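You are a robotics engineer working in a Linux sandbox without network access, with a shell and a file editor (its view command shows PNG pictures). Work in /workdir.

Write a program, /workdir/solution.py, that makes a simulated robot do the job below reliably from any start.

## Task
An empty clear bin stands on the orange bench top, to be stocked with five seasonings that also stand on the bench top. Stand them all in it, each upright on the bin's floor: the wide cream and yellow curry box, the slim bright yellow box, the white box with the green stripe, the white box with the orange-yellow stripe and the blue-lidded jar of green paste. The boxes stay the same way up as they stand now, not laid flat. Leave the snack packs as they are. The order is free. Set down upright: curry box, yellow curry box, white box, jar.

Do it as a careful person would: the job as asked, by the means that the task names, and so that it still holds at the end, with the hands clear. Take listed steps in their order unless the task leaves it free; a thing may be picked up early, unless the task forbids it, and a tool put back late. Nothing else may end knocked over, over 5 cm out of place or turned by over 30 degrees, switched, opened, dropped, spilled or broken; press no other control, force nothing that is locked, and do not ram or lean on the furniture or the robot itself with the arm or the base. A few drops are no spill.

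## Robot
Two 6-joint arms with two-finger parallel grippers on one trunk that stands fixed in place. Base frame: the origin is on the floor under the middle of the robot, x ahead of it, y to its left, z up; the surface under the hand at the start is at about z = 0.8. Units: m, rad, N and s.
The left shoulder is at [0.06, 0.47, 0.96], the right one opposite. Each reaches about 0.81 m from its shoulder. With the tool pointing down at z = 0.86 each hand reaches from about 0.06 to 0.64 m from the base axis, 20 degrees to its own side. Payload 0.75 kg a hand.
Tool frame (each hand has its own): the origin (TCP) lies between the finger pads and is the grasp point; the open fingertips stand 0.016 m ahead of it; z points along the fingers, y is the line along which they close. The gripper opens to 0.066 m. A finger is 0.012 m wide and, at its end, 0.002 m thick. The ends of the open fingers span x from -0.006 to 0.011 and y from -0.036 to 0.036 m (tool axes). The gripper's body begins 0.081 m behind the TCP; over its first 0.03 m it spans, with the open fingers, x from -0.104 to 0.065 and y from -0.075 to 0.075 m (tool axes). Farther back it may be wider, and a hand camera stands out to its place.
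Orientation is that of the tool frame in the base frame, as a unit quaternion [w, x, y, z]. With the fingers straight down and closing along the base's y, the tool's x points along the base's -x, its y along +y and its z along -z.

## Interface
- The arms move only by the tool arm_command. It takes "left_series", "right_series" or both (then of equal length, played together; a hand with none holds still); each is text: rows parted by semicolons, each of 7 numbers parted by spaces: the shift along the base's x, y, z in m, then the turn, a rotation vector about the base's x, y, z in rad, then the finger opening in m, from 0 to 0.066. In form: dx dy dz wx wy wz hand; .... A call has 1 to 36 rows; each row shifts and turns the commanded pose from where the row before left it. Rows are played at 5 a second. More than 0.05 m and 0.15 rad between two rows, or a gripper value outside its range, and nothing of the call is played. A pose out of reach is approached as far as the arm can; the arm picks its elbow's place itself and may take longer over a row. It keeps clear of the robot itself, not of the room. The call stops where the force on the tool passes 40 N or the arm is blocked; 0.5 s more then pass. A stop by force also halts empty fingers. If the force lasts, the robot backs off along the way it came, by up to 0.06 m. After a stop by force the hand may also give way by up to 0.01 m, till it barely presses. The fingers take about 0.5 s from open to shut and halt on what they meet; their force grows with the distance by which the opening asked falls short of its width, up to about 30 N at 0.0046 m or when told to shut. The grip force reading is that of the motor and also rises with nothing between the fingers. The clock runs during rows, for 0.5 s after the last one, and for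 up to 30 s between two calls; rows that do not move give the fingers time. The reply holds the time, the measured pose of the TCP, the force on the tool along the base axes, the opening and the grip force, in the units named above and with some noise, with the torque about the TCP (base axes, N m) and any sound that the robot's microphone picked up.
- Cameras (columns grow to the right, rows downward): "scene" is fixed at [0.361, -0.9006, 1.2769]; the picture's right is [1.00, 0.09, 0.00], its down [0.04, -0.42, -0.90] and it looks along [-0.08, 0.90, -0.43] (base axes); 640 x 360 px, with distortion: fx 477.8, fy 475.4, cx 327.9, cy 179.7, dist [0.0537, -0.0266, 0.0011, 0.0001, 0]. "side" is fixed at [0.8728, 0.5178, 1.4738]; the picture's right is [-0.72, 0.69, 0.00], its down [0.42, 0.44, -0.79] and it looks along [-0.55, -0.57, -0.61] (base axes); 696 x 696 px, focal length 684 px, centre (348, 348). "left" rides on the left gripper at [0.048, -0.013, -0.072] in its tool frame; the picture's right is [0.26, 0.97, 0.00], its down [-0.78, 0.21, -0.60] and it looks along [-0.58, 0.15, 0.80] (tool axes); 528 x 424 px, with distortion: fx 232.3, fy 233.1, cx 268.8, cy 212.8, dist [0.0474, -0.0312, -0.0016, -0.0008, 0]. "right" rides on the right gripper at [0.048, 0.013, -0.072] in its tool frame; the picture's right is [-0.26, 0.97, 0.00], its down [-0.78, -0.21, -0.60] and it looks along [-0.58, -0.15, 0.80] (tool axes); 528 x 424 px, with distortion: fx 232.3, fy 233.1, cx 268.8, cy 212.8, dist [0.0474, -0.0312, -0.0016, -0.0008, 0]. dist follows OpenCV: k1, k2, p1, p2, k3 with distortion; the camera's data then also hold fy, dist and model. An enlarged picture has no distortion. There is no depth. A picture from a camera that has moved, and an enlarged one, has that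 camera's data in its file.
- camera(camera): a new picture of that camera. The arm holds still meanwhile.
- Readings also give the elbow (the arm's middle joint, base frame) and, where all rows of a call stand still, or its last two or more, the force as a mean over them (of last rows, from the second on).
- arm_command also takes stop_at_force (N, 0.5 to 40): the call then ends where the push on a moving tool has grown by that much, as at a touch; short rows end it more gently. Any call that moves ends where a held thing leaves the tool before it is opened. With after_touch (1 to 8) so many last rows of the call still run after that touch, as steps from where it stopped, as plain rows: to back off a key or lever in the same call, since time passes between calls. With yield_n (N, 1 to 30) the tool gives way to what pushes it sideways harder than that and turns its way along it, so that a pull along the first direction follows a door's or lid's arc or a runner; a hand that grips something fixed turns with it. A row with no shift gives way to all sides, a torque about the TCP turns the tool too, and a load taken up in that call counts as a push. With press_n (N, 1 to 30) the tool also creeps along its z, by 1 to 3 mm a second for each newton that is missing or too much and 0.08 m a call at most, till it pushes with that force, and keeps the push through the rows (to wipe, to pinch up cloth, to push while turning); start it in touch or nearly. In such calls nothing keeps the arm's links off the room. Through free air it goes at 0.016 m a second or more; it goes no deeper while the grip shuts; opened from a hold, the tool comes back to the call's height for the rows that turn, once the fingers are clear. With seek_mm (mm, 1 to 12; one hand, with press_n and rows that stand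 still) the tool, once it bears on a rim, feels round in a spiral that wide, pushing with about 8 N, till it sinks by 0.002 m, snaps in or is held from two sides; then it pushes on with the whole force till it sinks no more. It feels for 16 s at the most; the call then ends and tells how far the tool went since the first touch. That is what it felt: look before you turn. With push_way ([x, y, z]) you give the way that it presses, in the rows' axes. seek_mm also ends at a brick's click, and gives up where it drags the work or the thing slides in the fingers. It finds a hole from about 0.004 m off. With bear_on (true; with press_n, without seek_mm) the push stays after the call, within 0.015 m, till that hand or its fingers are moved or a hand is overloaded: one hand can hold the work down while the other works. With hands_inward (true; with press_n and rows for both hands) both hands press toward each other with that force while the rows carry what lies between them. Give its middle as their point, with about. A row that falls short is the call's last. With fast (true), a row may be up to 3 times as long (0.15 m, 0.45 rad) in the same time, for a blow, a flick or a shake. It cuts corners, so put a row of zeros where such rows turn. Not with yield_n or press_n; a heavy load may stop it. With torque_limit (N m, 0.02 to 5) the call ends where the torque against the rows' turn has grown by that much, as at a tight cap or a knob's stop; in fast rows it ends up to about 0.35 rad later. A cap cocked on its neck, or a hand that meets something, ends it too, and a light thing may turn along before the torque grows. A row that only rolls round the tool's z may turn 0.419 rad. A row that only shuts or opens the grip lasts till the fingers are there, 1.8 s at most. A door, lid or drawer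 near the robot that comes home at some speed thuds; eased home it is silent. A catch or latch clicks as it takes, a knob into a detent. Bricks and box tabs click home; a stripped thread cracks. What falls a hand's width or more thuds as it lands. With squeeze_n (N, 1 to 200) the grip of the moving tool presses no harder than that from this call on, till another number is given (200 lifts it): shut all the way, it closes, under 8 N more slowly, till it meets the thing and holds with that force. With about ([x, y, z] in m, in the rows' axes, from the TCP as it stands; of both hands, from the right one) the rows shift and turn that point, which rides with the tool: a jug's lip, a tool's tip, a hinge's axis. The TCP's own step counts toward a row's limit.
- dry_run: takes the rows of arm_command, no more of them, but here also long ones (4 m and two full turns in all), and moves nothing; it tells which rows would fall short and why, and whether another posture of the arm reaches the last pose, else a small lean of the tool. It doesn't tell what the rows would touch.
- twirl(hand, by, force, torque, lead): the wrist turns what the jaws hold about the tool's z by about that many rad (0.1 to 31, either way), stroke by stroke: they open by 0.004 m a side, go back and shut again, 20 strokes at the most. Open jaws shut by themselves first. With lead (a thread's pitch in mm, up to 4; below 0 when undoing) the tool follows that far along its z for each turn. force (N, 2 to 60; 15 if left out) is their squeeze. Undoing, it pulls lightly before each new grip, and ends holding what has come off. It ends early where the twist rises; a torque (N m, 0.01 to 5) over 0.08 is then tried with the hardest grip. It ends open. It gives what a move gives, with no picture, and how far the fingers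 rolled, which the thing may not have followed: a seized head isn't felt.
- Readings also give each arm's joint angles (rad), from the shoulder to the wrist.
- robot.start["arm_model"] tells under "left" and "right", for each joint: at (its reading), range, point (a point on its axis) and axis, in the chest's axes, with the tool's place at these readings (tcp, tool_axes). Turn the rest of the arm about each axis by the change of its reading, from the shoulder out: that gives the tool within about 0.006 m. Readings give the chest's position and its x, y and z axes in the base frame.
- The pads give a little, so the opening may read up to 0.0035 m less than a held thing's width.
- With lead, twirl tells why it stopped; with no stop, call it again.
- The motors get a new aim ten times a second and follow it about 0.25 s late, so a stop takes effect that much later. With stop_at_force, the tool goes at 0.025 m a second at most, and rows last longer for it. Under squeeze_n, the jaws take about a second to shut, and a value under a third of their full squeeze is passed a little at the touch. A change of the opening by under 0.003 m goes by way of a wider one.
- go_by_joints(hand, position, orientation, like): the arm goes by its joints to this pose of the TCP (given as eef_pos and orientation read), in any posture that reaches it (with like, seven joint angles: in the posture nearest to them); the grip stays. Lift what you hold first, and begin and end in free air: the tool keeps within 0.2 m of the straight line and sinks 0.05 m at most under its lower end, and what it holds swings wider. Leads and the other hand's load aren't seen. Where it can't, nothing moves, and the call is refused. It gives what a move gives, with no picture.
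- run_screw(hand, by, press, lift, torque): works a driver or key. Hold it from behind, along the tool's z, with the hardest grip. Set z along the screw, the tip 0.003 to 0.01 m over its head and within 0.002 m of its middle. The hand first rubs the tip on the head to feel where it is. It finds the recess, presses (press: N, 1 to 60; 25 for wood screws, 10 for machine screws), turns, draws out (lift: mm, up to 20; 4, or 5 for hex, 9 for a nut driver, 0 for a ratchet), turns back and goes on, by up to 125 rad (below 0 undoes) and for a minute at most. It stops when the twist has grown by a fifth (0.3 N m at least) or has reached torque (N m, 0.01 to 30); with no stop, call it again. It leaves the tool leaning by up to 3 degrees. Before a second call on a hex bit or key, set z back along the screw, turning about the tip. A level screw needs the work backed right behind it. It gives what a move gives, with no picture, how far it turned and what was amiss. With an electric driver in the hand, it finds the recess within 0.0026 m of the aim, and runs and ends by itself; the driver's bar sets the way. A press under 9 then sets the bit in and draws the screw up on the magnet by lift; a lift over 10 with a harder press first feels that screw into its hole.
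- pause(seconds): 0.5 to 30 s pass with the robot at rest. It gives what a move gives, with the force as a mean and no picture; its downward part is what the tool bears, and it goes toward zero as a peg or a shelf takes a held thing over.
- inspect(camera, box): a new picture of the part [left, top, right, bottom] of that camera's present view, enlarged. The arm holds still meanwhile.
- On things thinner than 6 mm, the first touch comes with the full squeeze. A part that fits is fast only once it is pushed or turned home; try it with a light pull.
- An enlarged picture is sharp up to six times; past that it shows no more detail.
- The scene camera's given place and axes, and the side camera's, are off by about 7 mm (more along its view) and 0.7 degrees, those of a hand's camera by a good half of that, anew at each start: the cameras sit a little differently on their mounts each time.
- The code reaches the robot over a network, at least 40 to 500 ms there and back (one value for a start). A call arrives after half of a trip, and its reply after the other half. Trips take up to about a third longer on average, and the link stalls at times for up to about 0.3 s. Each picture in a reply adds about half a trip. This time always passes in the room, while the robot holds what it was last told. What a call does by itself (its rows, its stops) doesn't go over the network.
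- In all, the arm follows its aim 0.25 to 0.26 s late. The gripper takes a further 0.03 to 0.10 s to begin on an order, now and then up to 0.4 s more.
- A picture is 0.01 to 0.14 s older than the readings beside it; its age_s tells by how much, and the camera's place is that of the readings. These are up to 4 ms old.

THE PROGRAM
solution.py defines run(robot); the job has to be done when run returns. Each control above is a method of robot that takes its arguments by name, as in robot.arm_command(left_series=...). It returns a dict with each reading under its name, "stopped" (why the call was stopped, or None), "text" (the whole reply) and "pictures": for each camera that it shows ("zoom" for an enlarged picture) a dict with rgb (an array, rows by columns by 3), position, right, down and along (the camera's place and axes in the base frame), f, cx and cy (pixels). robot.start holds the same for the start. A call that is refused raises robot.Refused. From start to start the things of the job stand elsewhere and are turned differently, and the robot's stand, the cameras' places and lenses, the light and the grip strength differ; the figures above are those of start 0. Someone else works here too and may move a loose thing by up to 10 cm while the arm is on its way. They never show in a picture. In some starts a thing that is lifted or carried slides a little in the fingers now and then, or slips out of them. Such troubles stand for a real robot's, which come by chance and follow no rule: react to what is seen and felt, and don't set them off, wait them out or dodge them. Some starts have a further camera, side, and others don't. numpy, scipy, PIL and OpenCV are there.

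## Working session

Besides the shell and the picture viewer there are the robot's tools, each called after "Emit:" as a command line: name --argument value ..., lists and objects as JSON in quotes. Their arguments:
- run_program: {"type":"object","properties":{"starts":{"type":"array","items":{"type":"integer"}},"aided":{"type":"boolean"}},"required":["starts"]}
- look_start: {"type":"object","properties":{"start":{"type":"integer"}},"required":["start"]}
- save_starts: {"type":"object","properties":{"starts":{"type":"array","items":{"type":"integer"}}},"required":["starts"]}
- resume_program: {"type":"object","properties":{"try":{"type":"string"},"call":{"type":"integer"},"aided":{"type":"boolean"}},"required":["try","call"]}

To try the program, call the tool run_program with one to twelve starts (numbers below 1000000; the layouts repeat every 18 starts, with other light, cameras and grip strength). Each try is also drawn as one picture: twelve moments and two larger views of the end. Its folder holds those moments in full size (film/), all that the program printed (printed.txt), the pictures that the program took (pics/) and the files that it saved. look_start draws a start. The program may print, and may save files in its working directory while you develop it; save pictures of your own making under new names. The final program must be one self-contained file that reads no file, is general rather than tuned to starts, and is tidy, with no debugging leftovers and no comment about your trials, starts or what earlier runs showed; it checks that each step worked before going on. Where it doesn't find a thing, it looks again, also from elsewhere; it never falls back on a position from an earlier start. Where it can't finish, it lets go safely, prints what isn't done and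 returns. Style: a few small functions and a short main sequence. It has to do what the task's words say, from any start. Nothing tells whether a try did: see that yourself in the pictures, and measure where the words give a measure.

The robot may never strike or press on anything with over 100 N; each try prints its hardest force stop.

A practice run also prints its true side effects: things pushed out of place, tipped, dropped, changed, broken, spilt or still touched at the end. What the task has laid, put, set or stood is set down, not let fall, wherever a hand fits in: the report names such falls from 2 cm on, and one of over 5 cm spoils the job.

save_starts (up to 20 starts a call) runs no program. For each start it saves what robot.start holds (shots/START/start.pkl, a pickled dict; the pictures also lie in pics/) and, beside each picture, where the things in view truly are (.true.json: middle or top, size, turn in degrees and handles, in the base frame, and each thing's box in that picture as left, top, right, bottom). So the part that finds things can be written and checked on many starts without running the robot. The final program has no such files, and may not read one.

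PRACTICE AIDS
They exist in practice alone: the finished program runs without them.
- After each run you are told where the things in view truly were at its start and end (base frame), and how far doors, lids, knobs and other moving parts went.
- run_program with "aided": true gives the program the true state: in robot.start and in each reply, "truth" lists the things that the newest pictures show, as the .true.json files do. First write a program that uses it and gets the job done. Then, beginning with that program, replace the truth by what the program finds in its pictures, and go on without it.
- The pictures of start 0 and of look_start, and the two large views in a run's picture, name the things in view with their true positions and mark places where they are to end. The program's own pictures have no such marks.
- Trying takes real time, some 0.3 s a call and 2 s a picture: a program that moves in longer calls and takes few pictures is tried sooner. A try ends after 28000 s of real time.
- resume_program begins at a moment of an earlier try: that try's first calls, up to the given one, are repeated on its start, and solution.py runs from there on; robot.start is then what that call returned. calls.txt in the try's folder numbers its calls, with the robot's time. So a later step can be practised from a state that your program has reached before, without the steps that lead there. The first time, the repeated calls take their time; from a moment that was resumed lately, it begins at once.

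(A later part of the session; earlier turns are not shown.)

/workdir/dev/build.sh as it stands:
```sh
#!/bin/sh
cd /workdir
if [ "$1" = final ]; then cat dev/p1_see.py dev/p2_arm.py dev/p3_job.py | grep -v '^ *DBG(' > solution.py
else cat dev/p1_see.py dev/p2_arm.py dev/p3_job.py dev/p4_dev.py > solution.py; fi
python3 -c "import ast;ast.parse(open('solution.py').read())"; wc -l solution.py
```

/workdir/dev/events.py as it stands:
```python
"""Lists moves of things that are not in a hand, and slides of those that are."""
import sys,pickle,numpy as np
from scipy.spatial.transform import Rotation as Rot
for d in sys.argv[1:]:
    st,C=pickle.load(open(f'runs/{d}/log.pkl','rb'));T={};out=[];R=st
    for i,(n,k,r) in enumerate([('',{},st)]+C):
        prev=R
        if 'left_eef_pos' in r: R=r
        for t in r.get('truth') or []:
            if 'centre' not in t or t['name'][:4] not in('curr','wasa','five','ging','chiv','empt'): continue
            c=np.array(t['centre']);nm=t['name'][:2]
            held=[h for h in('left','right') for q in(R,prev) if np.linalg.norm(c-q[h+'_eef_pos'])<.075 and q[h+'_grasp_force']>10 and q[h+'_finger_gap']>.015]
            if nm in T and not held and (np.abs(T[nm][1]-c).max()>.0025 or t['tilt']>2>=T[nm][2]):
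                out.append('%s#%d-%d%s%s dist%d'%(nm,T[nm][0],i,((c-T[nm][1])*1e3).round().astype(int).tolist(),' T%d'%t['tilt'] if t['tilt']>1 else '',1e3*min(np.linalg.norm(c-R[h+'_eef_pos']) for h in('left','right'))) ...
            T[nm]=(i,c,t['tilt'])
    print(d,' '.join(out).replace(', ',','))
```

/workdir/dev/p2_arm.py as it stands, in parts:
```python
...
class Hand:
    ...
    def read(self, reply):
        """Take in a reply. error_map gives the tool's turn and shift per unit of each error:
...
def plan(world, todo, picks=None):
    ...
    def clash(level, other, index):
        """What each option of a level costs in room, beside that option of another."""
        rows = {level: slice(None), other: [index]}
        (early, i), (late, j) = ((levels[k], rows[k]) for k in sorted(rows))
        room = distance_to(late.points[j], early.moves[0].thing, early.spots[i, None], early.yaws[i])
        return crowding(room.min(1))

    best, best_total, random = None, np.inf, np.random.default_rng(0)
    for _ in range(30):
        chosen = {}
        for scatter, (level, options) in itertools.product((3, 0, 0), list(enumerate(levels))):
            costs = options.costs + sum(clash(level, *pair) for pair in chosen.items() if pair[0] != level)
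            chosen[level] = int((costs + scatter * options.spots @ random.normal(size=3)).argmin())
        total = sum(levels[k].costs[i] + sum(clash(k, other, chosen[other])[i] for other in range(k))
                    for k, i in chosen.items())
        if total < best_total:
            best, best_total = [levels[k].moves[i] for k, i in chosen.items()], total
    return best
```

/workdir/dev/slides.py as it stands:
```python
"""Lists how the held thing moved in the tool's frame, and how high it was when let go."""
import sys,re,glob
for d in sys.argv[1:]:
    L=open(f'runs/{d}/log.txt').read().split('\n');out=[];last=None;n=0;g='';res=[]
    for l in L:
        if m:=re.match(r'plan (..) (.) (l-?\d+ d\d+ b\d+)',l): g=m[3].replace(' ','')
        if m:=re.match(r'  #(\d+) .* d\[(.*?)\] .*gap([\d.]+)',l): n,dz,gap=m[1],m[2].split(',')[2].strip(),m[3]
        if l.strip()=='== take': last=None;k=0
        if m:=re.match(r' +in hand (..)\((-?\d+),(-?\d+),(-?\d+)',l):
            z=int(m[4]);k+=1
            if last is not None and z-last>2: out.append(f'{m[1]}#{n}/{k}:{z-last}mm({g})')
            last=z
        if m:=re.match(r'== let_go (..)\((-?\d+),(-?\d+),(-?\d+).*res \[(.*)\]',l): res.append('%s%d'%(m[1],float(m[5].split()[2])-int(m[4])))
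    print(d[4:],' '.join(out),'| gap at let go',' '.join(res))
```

```bash
cd /workdir; sed -i 's/for _ in range(30):\n        chosen/X/' dev/p2_arm.py; python3 - <<'E'
s=open('/workdir/dev/p2_arm.py').read()
s=s.replace('''    for _ in range(30):
        chosen = {}''','''    for _ in range(150):
        chosen = {}''').replace('(3, 0, 0)','(12, 0, 0)')
open('/workdir/dev/p2_arm.py','w').write(s)
E
(python3 dev/test_plan.py 0 1 2 3 4 5 6 7 8 > /tmp/tp0.txt &  python3 dev/test_plan.py 9 10 11 12 13 14 15 16 17 > /tmp/tp1.txt; wait); cat /tmp/tp0.txt /tmp/tp1.txt | sed 's/ r[0-9][0-9][0-9]//g'; dev/build.sh; python3 dev/mock.py 14
```

```text
0 14s cu l l10 d28 b0 c0.69 rm12|fi r l0 d36 b0 c0.05 rm18|se r l0 d36 b0 c0.15 rm15|sl l l50 d26 b0 c0.75 rm16|ja l l40 d7 b0 c0.33 rm14
1 17s cu l l20 d20 b10 c1.02 rm20|fi r l0 d36 b0 c0.14 rm15|se r l0 d36 b0 c0.05 rm18|sl l l30 d38 b0 c0.27 rm22|ja l l0 d7 b0 c0.00 rm23
2 17s cu l l20 d36 b0 c0.12 rm17|fi r l0 d36 b0 c0.05 rm18|se r l0 d36 b0 c0.15 rm15|sl l l10 d38 b0 c0.23 rm20|ja l l0 d7 b0 c0.07 rm17
3 14s cu r l30 d36 b0 c0.57 rm22|fi r l0 d36 b0 c0.05 rm19|se r l0 d36 b0 c0.21 rm15|sl l l40 d14 b0 c1.07 rm17|ja l l30 d7 b0 c0.34 rm13
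4 15s cu l l0 d36 b0 c0.16 rm20|fi r l0 d36 b0 c0.31 rm15|se r l0 d36 b0 c0.09 rm18|sl l l0 d38 b0 c0.37 rm12|ja l l30 d7 b0 c0.10 rm19
5 12s cu l l10 d28 b0 c0.79 rm12|fi r l0 d36 b10 c0.95 rm8|se r l10 d36 b0 c0.05 rm19|sl l l20 d26 b0 c0.56 rm16|ja l l40 d7 b0 c0.23 rm17
6 9s cu l l20 d12 b10 c1.75 rm9|fi r l0 d36 b0 c0.18 rm15|se r l10 d36 b0 c0.18 rm17|sl l l30 d26 b0 c1.02 rm12|ja l l50 d7 b0 c0.92 rm14
7 16s cu l l0 d36 b0 c0.08 rm20|fi r l0 d36 b0 c0.21 rm15|se r l0 d36 b0 c0.03 rm18|sl l l30 d38 b0 c0.13 rm21|ja l l0 d7 b0 c0.00 rm23
8 12s cu l l20 d12 b0 c0.88 rm16|fi r l0 d36 b0 c0.14 rm15|se r l0 d36 b0 c0.05 rm18|sl l l50 d26 b0 c0.76 rm15|ja l l30 d7 b0 c0.22 rm15
9 15s cu l l0 d36 b0 c0.03 rm20|fi r l0 d36 b0 c0.14 rm15|se r l20 d20 b0 c0.63 rm16|sl l l10 d38 b0 c0.16 rm20|ja l l30 d7 b0 c0.09 rm25
10 18s cu l l10 d28 b0 c0.38 rm15|fi r l0 d36 b0 c0.04 rm18|se r l0 d36 b0 c0.16 rm15|sl l l0 d38 b0 c0.05 rm21|ja l l20 d7 b0 c0.18 rm15
11 10s cu l l10 d28 b10 c0.66 rm14|fi r l0 d36 b0 c0.14 rm15|se r l0 d36 b0 c0.45 rm15|sl l l10 d38 b0 c0.74 rm9|ja l l40 d7 b0 c0.26 rm18
12 15s cu l l10 d28 b0 c0.48 rm15|fi r l0 d36 b0 c0.04 rm18|se r l10 d36 b0 c0.23 rm15|sl l l10 d38 b0 c0.07 rm20|ja l l30 d7 b0 c0.31 rm15
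13 20s cu l l10 d28 b10 c0.43 rm20|fi r l0 d36 b0 c0.15 rm15|se r l0 d36 b0 c0.07 rm18|sl l l30 d38 b0 c0.09 rm21|ja l l0 d7 b0 c0.00 rm23
14 13s cu l l30 d36 b10 c0.69 rm17|fi r l0 d36 b0 c0.06 rm18|se r l20 d28 b0 c3.01 rm10|sl l l10 d38 b0 c0.13 rm17|ja l l30 d7 b0 c0.28 rm14
15 13s cu l l10 d28 b0 c0.47 rm15|fi r l0 d36 b0 c0.32 rm18|se r l0 d36 b0 c0.14 rm15|sl l l0 d38 b0 c0.18 rm15|ja l l20 d7 b0 c0.47 rm11
16 7s cu l l20 d12 b10 c1.87 rm9|fi r l0 d36 b0 c0.07 rm18|se r l20 d20 b0 c0.60 rm18|sl l l30 d26 b0 c1.10 rm10|ja l l40 d7 b0 c1.04 rm9
17 14s cu l l30 d36 b0 c0.23 rm17|fi r l0 d36 b0 c0.05 rm18|se r l10 d36 b0 c0.18 rm15|sl l l10 d38 b0 c0.20 rm17|ja l l10 d7 b0 c0.11 rm15
1053 solution.py
All five stand in the bin.
14 cpu 30 robot 300 calls 194 pics 27 in bin 5 [] {'cu': (14, 38), 'wa': (14, 197), 'fi': (15, 172), 'gi': (14, 127), 'ch': (10, 281), 'em': (11, 172)}
```

Emit:
run_program --starts '[24,25,26,27,28,29,30,31,32,33,34,35]' --aided true

```text
start 24: the program ran to its end; ended at 371 s after 197 calls; force stops 0; side effects: none; picture: runs/011_start24/film.png
truly, at the start (base frame, m): curry box middle [0.379, 0.174, 0.836], turned -62.0 degrees; empty bin top [0.439, -0.108, 0.804], turned -1.0 degrees; wasabi box middle [0.48, 0.2, 0.857], turned -104.0 degrees; five-spice box middle [0.284, -0.391, 0.835], turned 14.0 degrees; ginger powder box middle [0.414, -0.346, 0.835], turned -58.0 degrees; chive paste jar middle [0.389, 0.38, 0.861], turned 105.0 degrees; empty bin middle [0.439, -0.108, 0.85], turned -1.0 degrees; cocoa biscuit pack middle [0.704, 0.14, 0.81], turned -124.0 degrees; left bench drawer middle [0.42, 0.28, 0.645], slid to 0.0 (shut 0.0, open 0.38)
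truly, at the end (base frame, m): curry box middle [0.392, -0.047, 0.84], turned -91.0 degrees; empty bin top [0.439, -0.108, 0.804], turned -1.0 degrees; wasabi box middle [0.356, -0.033, 0.861], turned -92.0 degrees; five-spice box middle [0.476, -0.145, 0.839], turned 88.0 degrees; ginger powder box middle [0.39, -0.167, 0.839], turned -1.0 degrees; chive paste jar middle [0.474, -0.033, 0.865], turned 120.0 degrees
truly, parts that move: left bench drawer slides from 0 (shut) to 380 (open) mm: 0 at the start, 0 to 0 on the way, 0 at the end; right bench drawer slides from 0 (shut) to 380 (open) mm: 0 at the start, 0 to 0 on the way, 0 at the end; scan key slides from 0 (shut) to 2 (open) mm: -0 at the start, -0 to -0 on the way, -0 at the end
All five stand in the bin.

start 25: the program ran to its end; ended at 375 s after 221 calls; force stops 0; side effects: none; picture: runs/011_start25/film.png
truly, at the start (base frame, m): curry box middle [0.334, 0.299, 0.836], turned 87.0 degrees; empty bin top [0.344, -0.007, 0.804], turned 95.0 degrees; wasabi box middle [0.522, 0.24, 0.857], turned 66.0 degrees; five-spice box middle [0.268, -0.359, 0.835], turned -71.0 degrees; ginger powder box middle [0.415, -0.389, 0.835], turned -158.0 degrees; chive paste jar middle [0.485, 0.322, 0.861], turned 153.0 degrees; empty bin middle [0.344, -0.007, 0.85], turned 95.0 degrees; cocoa biscuit pack middle [0.699, -0.072, 0.81], turned 34.0 degrees
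truly, at the end (base frame, m): curry box middle [0.377, 0.031, 0.84], turned -175.0 degrees; wasabi box middle [0.301, -0.083, 0.861], turned -85.0 degrees; five-spice box middle [0.386, -0.054, 0.839], turned -85.0 degrees; ginger powder box middle [0.283, -0.024, 0.839], turned -175.0 degrees; chive paste jar middle [0.265, 0.047, 0.865], turned 97.0 degrees
truly, parts that move: left bench drawer slides from 0 (shut) to 380 (open) mm: 0 at the start, 0 to 0 on the way, 0 at the end; scan key slides from 0 (shut) to 2 (open) mm: -0 at the start, -0 to -0 on the way, -0 at the end; right bench drawer slides from 0 (shut) to 380 (open) mm: 0 at the start, 0 to 0 on the way, 0 at the end
All five stand in the bin.

start 26: the program ran to its end; ended at 407 s after 214 calls; force stops 0; side effects: none; picture: runs/011_start26/film.png
truly, at the start (base frame, m): curry box middle [0.485, 0.125, 0.836], turned -70.0 degrees; empty bin top [0.386, -0.112, 0.804], turned 4.0 degrees; wasabi box middle [0.588, 0.172, 0.857], turned -91.0 degrees; five-spice box middle [0.366, -0.477, 0.835], turned -145.0 degrees; ginger powder box middle [0.538, -0.329, 0.835], turned 31.0 degrees; chive paste jar middle [0.444, 0.322, 0.861], turned 107.0 degrees; empty bin middle [0.386, -0.112, 0.85], turned 4.0 degrees; tomato rusk bag middle [0.62, 0.49, 0.823], turned -102.0 degrees
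truly, at the end (base frame, m): curry box middle [0.346, -0.064, 0.84], turned -86.0 degrees; empty bin top [0.386, -0.112, 0.804], turned 4.0 degrees; wasabi box middle [0.355, -0.186, 0.861], turned -86.0 degrees; five-spice box middle [0.431, -0.081, 0.839], turned -175.0 degrees; ginger powder box middle [0.428, -0.17, 0.839], turned 94.0 degrees; chive paste jar middle [0.402, -0.021, 0.865], turned 80.0 degrees
truly, parts that move: left bench drawer slides from 0 (shut) to 380 (open) mm: 0 at the start, 0 to 0 on the way, 0 at the end; scan key slides from 0 (shut) to 2 (open) mm: -0 at the start, -0 to -0 on the way, -0 at the end
All five stand in the bin.

start 27: the program ran to its end; ended at 353 s after 208 calls; force stops 0; side effects: none; picture: runs/011_start27/film.png
truly, at the start (base frame, m): curry box middle [0.327, 0.33, 0.836], turned -134.0 degrees; empty bin top [0.404, 0.001, 0.804], turned -96.0 degrees; wasabi box middle [0.507, 0.188, 0.857], turned -124.0 degrees; five-spice box middle [0.306, -0.387, 0.835], turned 55.0 degrees; ginger powder box middle [0.503, -0.358, 0.835], turned -165.0 degrees; chive paste jar middle [0.524, 0.32, 0.861], turned -87.0 degrees; empty bin middle [0.404, 0.001, 0.85], turned -96.0 degrees; left bench drawer middle [0.47, 0.28, 0.645], slid to 0.0 (shut 0.0, open 0.38); cocoa biscuit pack middle [0.749, -0.122, 0.81], turned 34.0 degrees
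truly, at the end (base frame, m): curry box middle [0.362, 0.043, 0.84], turned 175.0 degrees; empty bin top [0.404, 0.001, 0.804], turned -96.0 degrees; wasabi box middle [0.376, 0.085, 0.861], turned -6.0 degrees; five-spice box middle [0.351, -0.044, 0.839], turned 84.0 degrees; ginger powder box middle [0.436, -0.049, 0.839], turned -96.0 degrees; chive paste jar middle [0.487, 0.052, 0.865], turned -80.0 degrees
truly, parts that move: left bench drawer slides from 0 (shut) to 380 (open) mm: 0 at the start, 0 to 0 on the way, 0 at the end; right bench drawer slides from 0 (shut) to 380 (open) mm: 0 at the start, 0 to 0 on the way, 0 at the end; scan key slides from 0 (shut) to 2 (open) mm: -0 at the start, -0 to -0 on the way, -0 at the end
All five stand in the bin.

start 28: the program ran to its end; ended at 417 s after 230 calls; force stops 0; side effects: none; picture: runs/011_start28/film.png
truly, at the start (base frame, m): curry box middle [0.262, 0.233, 0.836], turned 122.0 degrees; empty bin top [0.365, -0.042, 0.804], turned 176.0 degrees; wasabi box middle [0.363, 0.263, 0.857], turned -138.0 degrees; five-spice box middle [0.282, -0.345, 0.835], turned -139.0 degrees; ginger powder box middle [0.372, -0.29, 0.835], turned 88.0 degrees; chive paste jar middle [0.516, 0.248, 0.861], turned 128.0 degrees; empty bin middle [0.365, -0.042, 0.85], turned 176.0 degrees; cocoa biscuit pack middle [0.699, -0.122, 0.81], turned 34.0 degrees
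truly, at the end (base frame, m): curry box middle [0.333, -0.003, 0.84], turned 175.0 degrees; empty bin top [0.365, -0.042, 0.804], turned 176.0 degrees; wasabi box middle [0.336, 0.049, 0.861], turned 175.0 degrees; five-spice box middle [0.397, -0.094, 0.839], turned -94.0 degrees; ginger powder box middle [0.314, -0.088, 0.839], turned -5.0 degrees; chive paste jar middle [0.432, 0.045, 0.865], turned 33.0 degrees
truly, parts that move: scan key slides from 0 (shut) to 2 (open) mm: -0 at the start, -0 to -0 on the way, -0 at the end; left bench drawer slides from 0 (shut) to 380 (open) mm: 0 at the start, 0 to 0 on the way, 0 at the end; right bench drawer slides from 0 (shut) to 380 (open) mm: 0 at the start, 0 to 0 on the way, 0 at the end
All five stand in the bin.

start 29: the program ran to its end; ended at 299 s after 190 calls; force stops 0; side effects: none; picture: runs/011_start29/film.png
truly, at the start (base frame, m): curry box middle [0.335, 0.203, 0.836], turned -28.0 degrees; empty bin top [0.455, -0.047, 0.804], turned 78.0 degrees; wasabi box middle [0.45, 0.297, 0.857], turned 164.0 degrees; five-spice box middle [0.349, -0.253, 0.835], turned -175.0 degrees; ginger powder box middle [0.358, -0.395, 0.835], turned 73.0 degrees; chive paste jar middle [0.539, 0.263, 0.861], turned -154.0 degrees; empty bin middle [0.455, -0.047, 0.85], turned 78.0 degrees; cocoa biscuit pack middle [0.699, -0.122, 0.81], turned 34.0 degrees
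truly, at the end (base frame, m): curry box middle [0.416, -0.002, 0.84], turned -13.0 degrees; empty bin top [0.455, -0.047, 0.804], turned 78.0 degrees; wasabi box middle [0.401, 0.052, 0.861], turned 78.0 degrees; five-spice box middle [0.481, -0.101, 0.839], turned -102.0 degrees; ginger powder box middle [0.397, -0.082, 0.839], turned 78.0 degrees; chive paste jar middle [0.529, 0.0, 0.865], turned -150.0 degrees
truly, parts that move: left bench drawer slides from 0 (shut) to 380 (open) mm: 0 at the start, 0 to 0 on the way, 0 at the end
All five stand in the bin.

start 30: the program ran to its end; ended at 405 s after 192 calls; force stops 0; side effects: none; picture: runs/011_start30/film.png
truly, at the start (base frame, m): curry box middle [0.403, 0.268, 0.836], turned 174.0 degrees; empty bin top [0.435, -0.031, 0.804], turned 1.0 degrees; wasabi box middle [0.539, 0.198, 0.857], turned 47.0 degrees; five-spice box middle [0.369, -0.357, 0.835], turned -115.0 degrees; ginger powder box middle [0.56, -0.321, 0.835], turned -100.0 degrees; chive paste jar middle [0.353, 0.396, 0.861], turned -70.0 degrees; empty bin middle [0.435, -0.031, 0.85], turned 1.0 degrees; right bench drawer middle [0.47, -0.35, 0.645], slid to 0.0 (shut 0.0, open 0.38)
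truly, at the end (base frame, m): curry box middle [0.405, 0.007, 0.84], turned 180.0 degrees; empty bin top [0.435, -0.031, 0.804], turned 1.0 degrees; wasabi box middle [0.399, 0.057, 0.861], turned 2.0 degrees; five-spice box middle [0.401, -0.082, 0.839], turned -88.0 degrees; ginger powder box middle [0.479, -0.078, 0.839], turned -178.0 degrees; chive paste jar middle [0.495, 0.057, 0.865], turned -97.0 degrees
truly, parts that move: right bench drawer slides from 0 (shut) to 380 (open) mm: 0 at the start, 0 to 0 on the way, 0 at the end; left bench drawer slides from 0 (shut) to 380 (open) mm: 0 at the start, 0 to 0 on the way, 0 at the end
All five stand in the bin.

start 31: the program ran to its end; ended at 380 s after 215 calls; force stops 0; side effects: none; picture: runs/011_start31/film.png
truly, at the start (base frame, m): curry box middle [0.318, 0.178, 0.836], turned 27.0 degrees; empty bin top [0.345, -0.014, 0.804], turned 89.0 degrees; wasabi box middle [0.565, 0.216, 0.857], turned 6.0 degrees; five-spice box middle [0.273, -0.342, 0.835], turned 58.0 degrees; ginger powder box middle [0.45, -0.218, 0.835], turned 52.0 degrees; chive paste jar middle [0.491, 0.36, 0.861], turned 37.0 degrees; empty bin middle [0.345, -0.014, 0.85], turned 89.0 degrees; cocoa biscuit pack middle [0.699, -0.072, 0.81], turned 34.0 degrees
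truly, at the end (base frame, m): curry box middle [0.418, 0.021, 0.84], turned 178.0 degrees; empty bin top [0.345, -0.014, 0.804], turned 89.0 degrees; wasabi box middle [0.297, -0.083, 0.861], turned -92.0 degrees; five-spice box middle [0.39, -0.059, 0.839], turned 88.0 degrees; ginger powder box middle [0.297, -0.025, 0.839], turned -2.0 degrees; chive paste jar middle [0.3, 0.047, 0.865], turned -99.0 degrees
truly, parts that move: left bench drawer slides from 0 (shut) to 380 (open) mm: 0 at the start, 0 to 0 on the way, 0 at the end; right bench drawer slides from 0 (shut) to 380 (open) mm: 0 at the start, 0 to 0 on the way, 0 at the end
All five stand in the bin.

start 32: the program ran to its end; ended at 532 s after 326 calls; force stops 0; side effects: none; picture: runs/011_start32/film.png
truly, at the start (base frame, m): curry box middle [0.281, 0.194, 0.836], turned 171.0 degrees; empty bin top [0.44, 0.002, 0.804], turned -90.0 degrees; wasabi box middle [0.482, 0.179, 0.857], turned -115.0 degrees; five-spice box middle [0.392, -0.206, 0.835], turned -65.0 degrees; ginger powder box middle [0.563, -0.187, 0.835], turned -58.0 degrees; chive paste jar middle [0.351, 0.457, 0.861], turned 84.0 degrees; empty bin middle [0.44, 0.002, 0.85], turned -90.0 degrees; cocoa biscuit pack middle [0.699, -0.072, 0.81], turned 34.0 degrees
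truly, at the end (base frame, m): curry box middle [0.391, 0.036, 0.84], turned -179.0 degrees; empty bin top [0.44, 0.002, 0.804], turned -90.0 degrees; wasabi box middle [0.405, 0.084, 0.861], turned -89.0 degrees; five-spice box middle [0.463, -0.047, 0.839], turned -90.0 degrees; ginger powder box middle [0.376, -0.048, 0.839], turned -89.0 degrees; chive paste jar middle [0.514, 0.063, 0.865], turned 99.0 degrees
truly, parts that move: scan key slides from 0 (shut) to 2 (open) mm: -0 at the start, -0 to -0 on the way, -0 at the end; left bench drawer slides from 0 (shut) to 380 (open) mm: 0 at the start, 0 to 0 on the way, 0 at the end
Step given up: the first white box is not where it was
Step given up: the second white box slipped out
All five stand in the bin.

start 33: the program ran to its end; ended at 348 s after 207 calls; force stops 0; side effects: none; picture: runs/011_start33/film.png
truly, at the start (base frame, m): curry box middle [0.266, 0.302, 0.836], turned -89.0 degrees; empty bin top [0.403, -0.055, 0.804], turned 9.0 degrees; wasabi box middle [0.419, 0.246, 0.857], turned 93.0 degrees; five-spice box middle [0.321, -0.289, 0.835], turned 156.0 degrees; ginger powder box middle [0.346, -0.409, 0.835], turned -163.0 degrees; chive paste jar middle [0.427, 0.407, 0.861], turned 130.0 degrees; empty bin middle [0.403, -0.055, 0.85], turned 9.0 degrees; cocoa biscuit pack middle [0.699, -0.122, 0.81], turned 34.0 degrees
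truly, at the end (base frame, m): curry box middle [0.387, -0.008, 0.84], turned -81.0 degrees; empty bin top [0.403, -0.055, 0.804], turned 9.0 degrees; wasabi box middle [0.324, -0.005, 0.861], turned -171.0 degrees; five-spice box middle [0.363, -0.112, 0.839], turned 9.0 degrees; ginger powder box middle [0.447, -0.109, 0.839], turned -82.0 degrees; chive paste jar middle [0.454, 0.019, 0.865], turned 64.0 degrees
truly, parts that move: left bench drawer slides from 0 (shut) to 380 (open) mm: 0 at the start, 0 to 0 on the way, 0 at the end; scan key slides from 0 (shut) to 2 (open) mm: -0 at the start, -0 to -0 on the way, -0 at the end
All five stand in the bin.

start 34: the program ran to its end; ended at 337 s after 203 calls; force stops 0; side effects: none; picture: runs/011_start34/film.png
truly, at the start (base frame, m): curry box middle [0.315, 0.296, 0.836], turned 18.0 degrees; empty bin top [0.496, -0.079, 0.804], turned 68.0 degrees; wasabi box middle [0.539, 0.274, 0.857], turned -106.0 degrees; five-spice box middle [0.358, -0.298, 0.835], turned -177.0 degrees; ginger powder box middle [0.624, -0.306, 0.835], turned -21.0 degrees; chive paste jar middle [0.602, 0.373, 0.861], turned 50.0 degrees; empty bin middle [0.496, -0.079, 0.85], turned 68.0 degrees; right bench drawer middle [0.469, -0.35, 0.645], slid to 0.0 (shut 0.0, open 0.38)
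truly, at the end (base frame, m): curry box middle [0.458, -0.011, 0.84], turned -22.0 degrees; empty bin top [0.496, -0.079, 0.804], turned 68.0 degrees; wasabi box middle [0.4, -0.051, 0.861], turned 158.0 degrees; five-spice box middle [0.459, -0.103, 0.839], turned -113.0 degrees; ginger powder box middle [0.539, -0.135, 0.839], turned -22.0 degrees; chive paste jar middle [0.386, -0.111, 0.865], turned -48.0 degrees
truly, parts that move: right bench drawer slides from 0 (shut) to 380 (open) mm: 0 at the start, 0 to 0 on the way, 0 at the end; left bench drawer slides from 0 (shut) to 380 (open) mm: 0 at the start, 0 to 0 on the way, 0 at the end; scan key slides from 0 (shut) to 2 (open) mm: -0 at the start, -0 to -0 on the way, -0 at the end
All five stand in the bin.

start 35: the program ran to its end; ended at 326 s after 194 calls; force stops 0; side effects: none; picture: runs/011_start35/film.png
truly, at the start (base frame, m): curry box middle [0.293, 0.272, 0.836], turned 25.0 degrees; empty bin top [0.362, -0.071, 0.804], turned -99.0 degrees; wasabi box middle [0.462, 0.188, 0.857], turned 174.0 degrees; five-spice box middle [0.275, -0.307, 0.835], turned -34.0 degrees; ginger powder box middle [0.367, -0.319, 0.835], turned -80.0 degrees; chive paste jar middle [0.38, 0.177, 0.861], turned 128.0 degrees; empty bin middle [0.362, -0.071, 0.85], turned -99.0 degrees
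truly, at the end (base frame, m): curry box middle [0.317, -0.097, 0.84], turned -99.0 degrees; empty bin top [0.362, -0.071, 0.804], turned -99.0 degrees; wasabi box middle [0.347, 0.004, 0.861], turned 81.0 degrees; five-spice box middle [0.419, -0.031, 0.839], turned 82.0 degrees; ginger powder box middle [0.409, -0.115, 0.839], turned 171.0 degrees; chive paste jar middle [0.285, 0.002, 0.865], turned 150.0 degrees
truly, parts that move: left bench drawer slides from 0 (shut) to 380 (open) mm: 0 at the start, 0 to 0 on the way, 0 at the end; right bench drawer slides from 0 (shut) to 380 (open) mm: 0 at the start, 0 to 0 on the way, 0 at the end
All five stand in the bin.
```

```bash
cd /workdir; python3 dev/events.py $(cd runs; ls -d 011_*) | cut -c1-300;  python3 dev/slides.py $(cd runs; ls -d 011_*) 2>&1 | cut -c1-260; grep -v 'in hand\|move res\|  #' runs/011_start32/log.txt | cut -c1-130 | sed -n 9,62p
```

```text
011_start24 
011_start25 
011_start26 
011_start27 
011_start28 
011_start29 
011_start30 
011_start31 
011_start32 
011_start33 
011_start34 
011_start35 
start24 fi#74/7:4mm(l0d36b0) | gap at let go cu0 fi0 se0 sl0 ja1
start25  | gap at let go cu1 fi1 se0 sl1 ja1
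start26 fi#69/2:28mm(l0d36b0) se#108/7:4mm(l0d36b0) sl#143/3:21mm(l50d26b0) | gap at let go cu0 fi0 se0 sl4 ja1
start27 fi#73/2:5mm(l0d36b0) fi#77/6:6mm(l0d36b0) se#105/3:5mm(l10d20b0) sl#145/8:5mm(l10d38b0) | gap at let go cu0 fi0 se0 sl0 ja2
start28 se#147/6:4mm(l0d36b0) sl#182/5:3mm(l0d38b0) | gap at let go cu0 fi0 se0 sl0 ja0
start29 cu#44/11:3mm(l10d28b10) se#108/5:6mm(l10d20b0) se#111/8:4mm(l10d20b0) sl#140/2:8mm(l10d38b0) | gap at let go cu0 fi1 se0 sl1 ja0
start30 cu#36/3:5mm(l10d28b0) fi#78/9:5mm(l0d36b0) se#108/7:12mm(l10d36b0) | gap at let go cu0 fi0 se0 sl0 ja0
start31  | gap at let go cu0 fi0 se0 sl0 ja0
start32 se#197/3:89mm(l0d36b0) sl#279/6:5mm(l10d38b0) | gap at let go cu1 fi0 se0 sl0 ja0
start33 fi#82/9:6mm(l-1d36b0) sl#148/6:4mm(l10d38b0) sl#151/9:3mm(l10d38b0) | gap at let go cu0 fi0 se1 sl0 ja0
start34 fi#72/3:9mm(l0d36b0) fi#73/4:11mm(l0d36b0) se#107/3:5mm(l20d20b0) | gap at let go cu0 fi0 se0 sl0 ja0
start35  | gap at let go cu0 fi0 se0 sl0 ja0
see #23 l: ja(0,4,0)
see #25 l: sl(1,-1,0,-1) ja(-1,3,0)
see #27 l: sl(2,-1,0,-1) bi(-1,-1,0,0)
see #31 r: sl(2,0,0,0) bi(0,0,0,0)
see #33 r: sl(2,0,0,0)
see #35 r: sl(2,2,0,0) ja(1,3,0) bi(1,2,0,0)
see #40 l: sl(3,0,0,0) ja(2,1,0) bi(1,1,-1,1)
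see #42 l: 
see #44 l: sl(3,0,0,-1) bi(2,1,-1,1)
see #48 r: 
see #50 r: 
see #52 r: 
see #55 l: sl(3,0,0,-1) ja(3,1,0)
see #57 l: sl(3,-1,0,0)
see #59 l: sl(4,0,0,0) bi(2,0,-1,1)
see #63 r: 
see #65 r: 
see #67 r: sl(4,0,0,-1) bi(2,0,-1,0)
plan fi r l30 d36 b0 t0 c2.59 @466,1 h89|se r l0 d36 b0 t0 c1.71 @379,-34 h359|sl l l40 d38 b0 t0 c0.26 @529,37 h359|ja l l10 d7 b
== take 
see #72 r: ja(4,2,0)
PRINT Step given up: the first white box is not where it was
== confirm fi
see #80 r: 
see #84 r: bi(4,1,-1,0)
see #89 r: 
== confirm se
see #92 r: se(7,4,0,0)
== confirm sl
see #95 l: sl(5,0,0,0) bi(4,1,-1,1)
== confirm ja
see #97 l: ja(5,2,0)
see #99 l: ja(6,2,0) cu(4,-2,0,1)
see #101 l: sl(5,0,0,0) ja(4,2,0)
see #103 l: cu(0,1,0,1) sl(5,1,0,0) bi(4,-1,-1,1) fi(6,-2,0,1)
plan cu l l0 d36 b10 t0 c0.27 @393,36 h360|fi r l10 d20 b10 t0 c1.23 @469,-46 h90|se r l0 d36 b0 t0 c2.73 @382,-47 h90|sl l l30 d2
== take 
see #108 l: cu(2,0,1,1) sl(6,0,1,0) bi(4,0,-1,1)
see #112 l: cu(3,0,1,1)
plan cu l l0 d36 b10 t0 c0.01 @393,37 h360|fi r l10 d20 b10 t0 c1.23 @469,-46 h90|se r l0 d36 b0 t0 c2.72 @381,-46 h90|sl l l30 d2
== set_down 
== let_go cu(2,1,0,0) res [-0.1 -0.5  1.2]
see #134 l: cu(4,0,-1,0) bi(3,1,-1,0)
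== confirm sl
see #138 l: cu(4,0,0,0) sl(5,0,0,0) bi(4,1,-1,0)
plan fi r l10 d20 b10 t0 c1.79 @481,-45 h90|se r l0 d36 b0 t0 c2.33 @394,-45 h90|sl l l10 d38 b0 t0 c0.76 @405,86 h270|ja l l30 d7
== confirm bi
see #142 r: cu(4,0,0,0) fi(5,1,1,1) se(5,1,-1,0) sl(4,0,0,-1) bi(2,0,-1,0)
== take 
see #146 r: cu(4,1,0,0) fi(4,1,1,0) se(5,2,-1,0) ja(3,2,0) bi(4,0,-1,0)
see #149 r: cu(4,1,0,0) fi(4,2,1,0) ja(3,2,-1)
plan fi r l10 d20 b10 t0 c0.72 @469,-45 h90|se r l0 d36 b0 t0 c2.49 @381,-45 h90|sl l l10 d38 b0 t0 c0.76 @430,86 h270|ja l l30 d7
== set_down 
== let_go fi(7,2,-1,0) res [ 1.2 -0.1 -0.7]
```

```bash
cd /workdir; cat dev/pics.py dev/replay.py; grep -v 'in hand\|move res\|  #' runs/011_start32/log.txt | cut -c1-130 | sed -n 1,9p; python3 dev/pics.py 011_start32 6 10 15 19 72 80
```

```text
import sys,pickle;sys.path.insert(0,'dev')
from mont import *
d=sys.argv[1];st,C=pickle.load(open(f'runs/{d}/log.pkl','rb'))
ns=[int(a) for a in sys.argv[2:]]
montage([list(C[n-1][2]['pictures'].values())[0]['rgb'] for n in ns],'dev/m.png',4 if len(ns)>6 else 3,.75 if len(ns)>6 else 1,ns)
"""Replays the pictures of a logged run through the present perception code."""
import os;os.environ['OMP_NUM_THREADS']=os.environ['OPENBLAS_NUM_THREADS']='1'
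import sys;sys.path[:0]=['/workdir','/workdir/dev']
import pickle,re,types,copy,numpy as np,cv2
import solution as S
from mont import *
cv2.setNumThreads(1)
def replay(d,hook=None,upto=10**9,pre=None):
    st,C=pickle.load(open(f'/workdir/runs/{d}/log.pkl','rb'));txt=open(f'/workdir/runs/{d}/log.txt').read()
    W=S.World(types.SimpleNamespace(start=st));H={h.name:h for h in W.hands};S.SPY[0]=types.SimpleNamespace(calls=[]);S.TRUTH.clear()
    for h,m in zip(W.hands,re.findall(r'shift (.*)',txt)):
        if m!='None': h.camera_shift=np.array(m.strip('[]').split(),float)/1e3
    done=0;plan=None
    def advance(n):
        nonlocal done
        for nm,k,r in C[done:n]:
            S.TRUTH.update({t['name']:t for t in r.get('truth') or [] if 'centre' in t})
            if nm=='arm_command': H['left' if 'left_series' in k else 'right'].read(r)
        done=max(done,n)
    last=0
    for l in txt.split('\n'):
        if m:=re.match(r'  #(\d+)',l): last=int(m[1])
        elif m:=re.match(r'plan (..) (.) l(-?\d+) d(\d+) b(\d+) t(\d+)',l): plan=m
        elif l.strip()=='== set_down' and not any(h.held for h in W.hands):
            advance(last);h=H['left' if plan[2]=='l' else 'right'];h.held=[t for t in W.goods if t.name[:2]==plan[1]][0]
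            h.grip=S.Grip(np.radians(int(plan[3])),int(plan[4])/1e3,int(plan[5])/1e3,np.radians(int(plan[6])));h.carry_along()
        elif l.startswith('== let_go') or 'slipped' in l:
            try: advance(last)
            except S.Interrupted: pass
            for h in W.hands:
                if t:=h.held:
                    h.held=None;W.put(t,*t.pos[:2],t.yaw)
                    if 'slipped' in l: t.pos=None
        if l.startswith('PRINT Step given up') and not d.startswith('008'): W.doubt()
        if m:=re.match(r'see #(\d+)',l):
            n=int(m[1])
            if n>upto: break
            if C[n-1][1]['camera']=='scene': continue
            advance(n);cam=C[n-1][1]['camera'];pic=C[n-1][2]['pictures'][cam];v=S.View(H[cam],pic);v.n=n
            if pre: pre(W,v)
            seen=W.observe(v)
            if hook: hook(W,v,seen)
    return W
if __name__=='__main__':
    d=sys.argv[1];ns=[int(a) for a in sys.argv[2:]];ims=[]
    def hook(W,v,seen):
        if not ns or v.n in ns: print(v.n,v.hand.name[0],' '.join(S.err(t) for t in seen))
        if v.n in ns: ims.append(overlay(v.pic,v,seen,1,424))
    def pre(W,v):
        S.DBG=(lambda *a:print('   ',*a) if a[5]>.45 else None) if v.n in ns else (lambda *a:None)
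        if v.n in ns:
            v.others=[t for t in W.goods if t.pos is not None]
            print('  ev',*['%s%s'%(t.name[:2],np.round(W.try_out(v,t,(8,5,3,2))[1],2)) for t in W.standing()])
    replay(d,hook,max(ns) if ns else 10**9,pre)
    if ims: montage(ims,'/workdir/dev/m.png',3,1,ns)
shift [-5.4  0.4  5.7]
see #6 l: ja(6,7,0)
see #8 l: ja(-9,14,0) sl(-3,9,0,1)
see #10 l: sl(7,6,0,1) fi(9,8,0,1) bi(5,6,0,2)
shift [ 1.9  2.2 -5.9]
see #15 r: se(-19,-16,0,12)
see #17 r: se(-6,-9,0,9)
see #19 r: sl(0,2,0,-1) bi(-3,1,0,0)
see #23 l: ja(0,4,0)
```

View /workdir/dev/m.png

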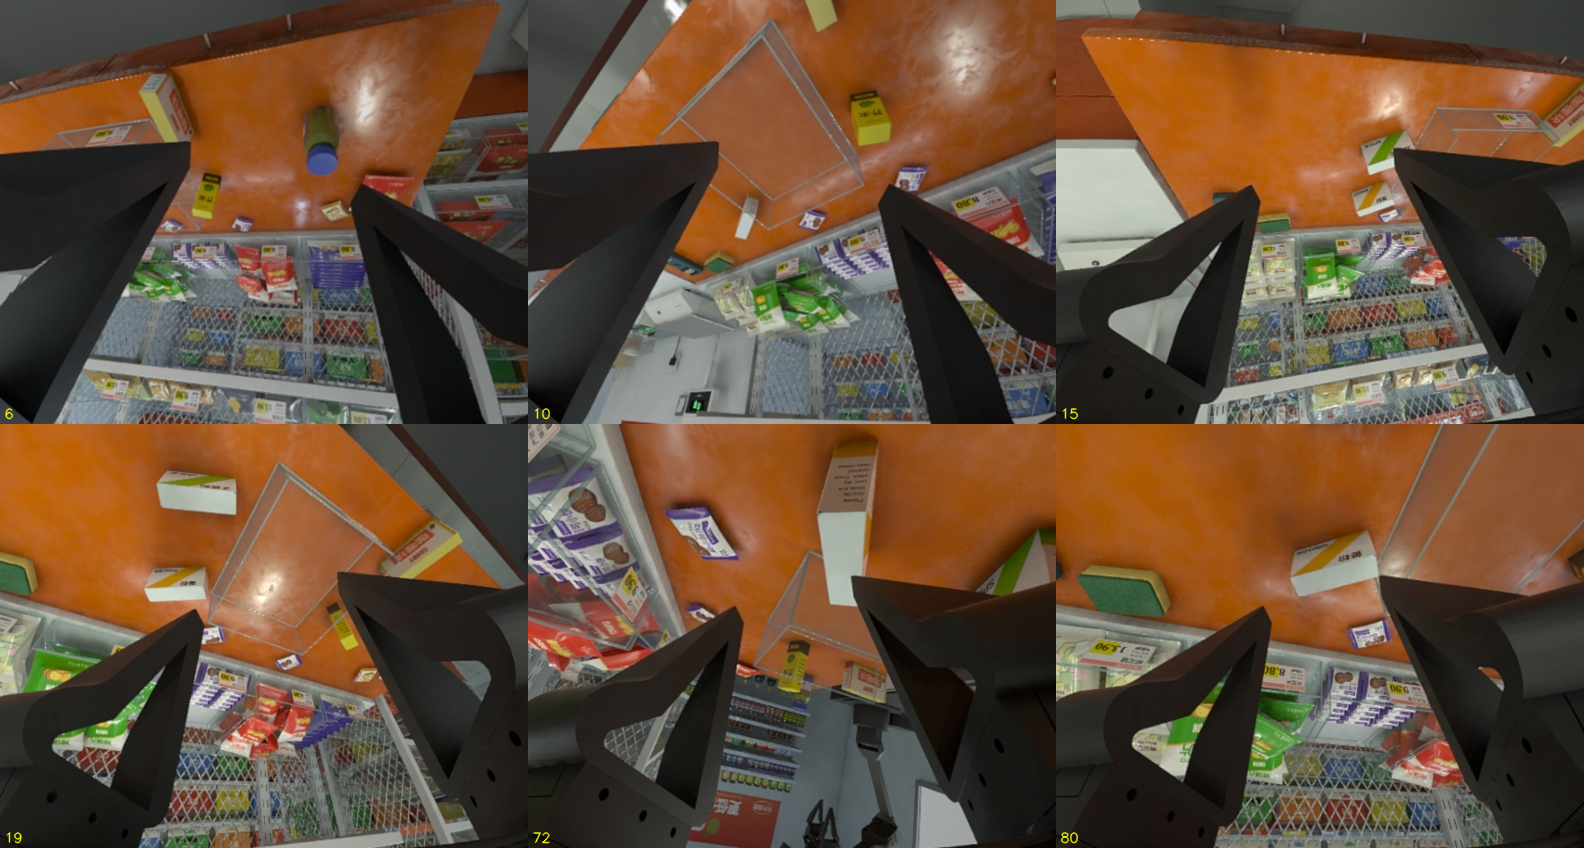

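```bash
cd /workdir; cp dev/m.png /tmp/m0.png; sleep 3; python3 dev/replay.py 011_start32 6 10 15 19 72 80 | cut -c1-150
```

```text
  ev
    curry box [0.295 0.195 3.011] 1 1 0.68 0.97 1.0 0.78
    curry box [0.26  0.2   3.011] 1 1 0.75 0.94 0.72 0.7
    slim yellow box [0.485 0.195 1.047] 1 1 1.0 1.0 0.89 0.87
    slim yellow box [0.48  0.195 3.011] 1 1 1.0 0.6 0.75 0.9
    slim yellow box [0.48  0.195 2.225] 1 1 0.95 0.58 0.73 0.88
    slim yellow box [0.485 0.195 1.571] 1 1 1.0 0.85 0.89 0.88
    slim yellow box [0.485 0.195 0.393] 1 1 1.0 0.5 0.82 0.9
    jar [0.34  0.465 0.   ] 1 1 0.79 1.0 1.0 1.0
6 l ja(6,7,0)
  ev sl[1. 1. 1. 1.] ja[0. 0. 0. 1.]
    slim yellow box track left 1 1.0 1.0 1.0 7.2
    first white box [ 0.575 -0.17   2.094] 1 1 1.0 1.0 0.99 0.98
    first white box [ 0.215 -0.185  1.571] 1 1 0.87 0.85 1.0 0.41
    first white box [ 0.215 -0.16   1.571] 1 1 0.87 0.82 1.0 0.41
    first white box [ 0.215 -0.21   1.571] 1 1 0.89 0.76 1.0 0.41
    first white box [ 0.215 -0.135  1.571] 1 1 0.89 0.74 1.0 0.4
    second white box [ 0.215 -0.185  1.571] 1 1 0.87 0.85 1.0 0.41
    second white box [ 0.215 -0.16   1.571] 1 1 0.87 0.82 1.0 0.41
    second white box [ 0.215 -0.21   1.571] 1 1 0.89 0.76 1.0 0.41
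    second white box [ 0.215 -0.135  1.571] 1 1 0.89 0.74 1.0 0.4
    bin [0.44  0.016 1.606] 1 1 0.9 0.87 1.0 1.0
    bin [ 0.452 -0.008  1.606] 1 1 0.88 0.5 1.0 1.0
    bin [0.428 0.004 0.07 ] 1 1 0.81 0.49 1.0 1.0
    bin [0.476 0.016 1.536] 1 1 0.91 0.87 1.0 1.0
    bin [0.452 0.04  1.466] 1 1 0.9 0.87 1.0 1.0
10 l sl(7,6,0,1) fi(9,8,0,1) bi(5,6,0,2)
  ev fi[1.   0.68 0.98 0.67] sl[0. 0. 0. 0.] ja[0. 0. 0. 1.] bi[0.44 0.59 1.   1.  ]
    first white box track right 1 1.0 0.68 0.98 56.2
    bin track right 1 0.44 0.59 1.0 55.8
    bin [ 0.428 -0.044  1.536] 1 1 0.44 0.58 1.0 1.0
    second white box [ 0.555 -0.21   2.225] 1 1 0.61 0.96 0.99 1.0
    second white box [ 0.385 -0.23   2.094] 1 1 0.55 0.9 0.99 0.79
    second white box [ 0.545 -0.215  2.749] 1 1 0.74 0.93 0.97 0.97
    second white box [ 0.375 -0.24   2.618] 1 1 0.76 0.48 0.82 0.79
15 r se(-19,-16,0,12)
  ev fi[0.5  0.53 0.62 0.74] se[0.47 0.67 0.56 1.  ] sl[1.   1.   0.99 0.67] ja[0.39 0.27 0.   1.  ] bi[0.9  0.72 1.   1.  ]
    first white box track right 1 0.5 0.84 0.63 25.5
    second white box track right 1 0.47 0.67 0.56 13.2
    slim yellow box track right 1 1.0 1.0 0.99 24.2
    bin track right 1 0.9 0.72 1.0 22.9
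    bin [0.452 0.004 1.676] 1 1 0.89 0.7 1.0 1.0
    bin [0.548 0.016 1.745] 1 1 0.72 0.48 1.0 1.0
    curry box [0.28 0.17 0.  ] 1 1 0.73 0.97 1.0 0.48
    curry box [0.25 0.17 0.  ] 1 1 0.73 0.84 0.85 0.38
    curry box [0.305 0.17  0.   ] 1 1 0.5 0.68 0.97 0.41
19 r sl(0,2,0,-1) bi(-3,2,0,0)
  ev cu[0.66 1.   0.93 0.45] fi[0.16 0.75 0.   1.  ] se[0.39 1.   0.   0.98] sl[0.95 0.63 0.82 0.75] ja[1.   0.75 0.82 1.  ] bi[0.5  0.68 1.   1.  ]
    curry box track right 1 0.66 1.0 0.93 5.2
    first white box track right 1 0.16 0.75 0.0 6.8
    second white box track right 1 0.39 1.0 0.0 6.5
    slim yellow box track right 1 0.95 0.63 0.82 4.9
    jar track right 1 1.0 0.75 0.82 6.7
    bin [0.464 0.028 0.   ] 1 1 0.49 0.6 1.0 1.0
    bin [0.44  0.004 1.606] 1 1 0.49 0.7 1.0 1.0
    bin [ 0.464 -0.02   0.   ] 1 1 0.48 0.56 1.0 1.0
    bin [0.464 0.064 0.   ] 1 1 0.49 0.61 1.0 1.0
72 r cu(2,2,1,1) ja(3,2,0)
  ev cu[0. 0. 0. 0.] fi[0.21 1.   0.   1.  ] se[0.39 1.   0.   0.95] sl[0.   0.   0.   0.19] ja[0. 0. 0. 1.] bi[0.19 0.91 1.   1.  ]
    first white box track right 1 0.21 1.0 0.0 57.5
    second white box track right 1 0.39 1.0 0.0 57.5
    bin track right 1 0.19 0.91 1.0 9.0
80 r 
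```

```bash
cd /workdir; python3 dev/replay.py 011_start32 8 23 25 27 31 33 35 40 42 44 55 57 59 67 | grep -v '^  ev\|white\|bin \|slim\|jar' | cut -c1-150
```

```text
8 l ja(-9,14,0) sl(-3,9,0,1)
    curry box [0.285 0.195 3.011] 1 1 0.75 0.91 1.0 0.67
    curry box [0.32  0.19  3.011] 1 1 0.77 0.74 0.66 0.83
23 l ja(0,3,0) cu(-3,0,0,1)
25 l sl(1,-1,0,-1) ja(0,2,0)
    curry box track left 1 0.59 0.65 1.0 4.0
    curry box [0.28  0.195 3.011] 1 1 0.57 0.6 1.0 0.48
27 l sl(2,-1,0,-1) bi(-1,-1,0,0)
    curry box track right 1 0.18 0.88 0.81 8.4
31 r sl(2,0,0,0) bi(0,-1,0,0)
33 r sl(2,0,0,0)
    curry box track right 1 0.2 1.0 0.95 5.4
35 r sl(2,2,0,0) ja(1,3,0) bi(1,1,0,0)
    curry box track left 1 0.39 0.76 1.0 5.2
40 l cu(-1,-2,0,1) sl(3,0,0,0) ja(3,2,0) bi(2,1,-1,1)
    curry box track left 1 0.73 0.84 0.99 3.5
42 l cu(-1,-2,0,1)
    curry box track left 1 0.2 0.67 1.0 3.3
44 l sl(4,0,0,-1) bi(2,1,0,1)
    curry box track left 1 0.7 1.0 1.0 3.2
55 l cu(1,0,0,1) sl(2,-1,0,-1) ja(3,2,0)
57 l sl(2,-1,0,-1)
    curry box track left 1 0.18 1.0 1.0 3.0
59 l sl(1,-1,0,0) bi(-2,0,-1,0)
    curry box track right 1 0.64 1.0 1.0 3.7
67 r cu(1,1,1,0) sl(1,-1,0,-1) bi(0,-1,-1,0)
```

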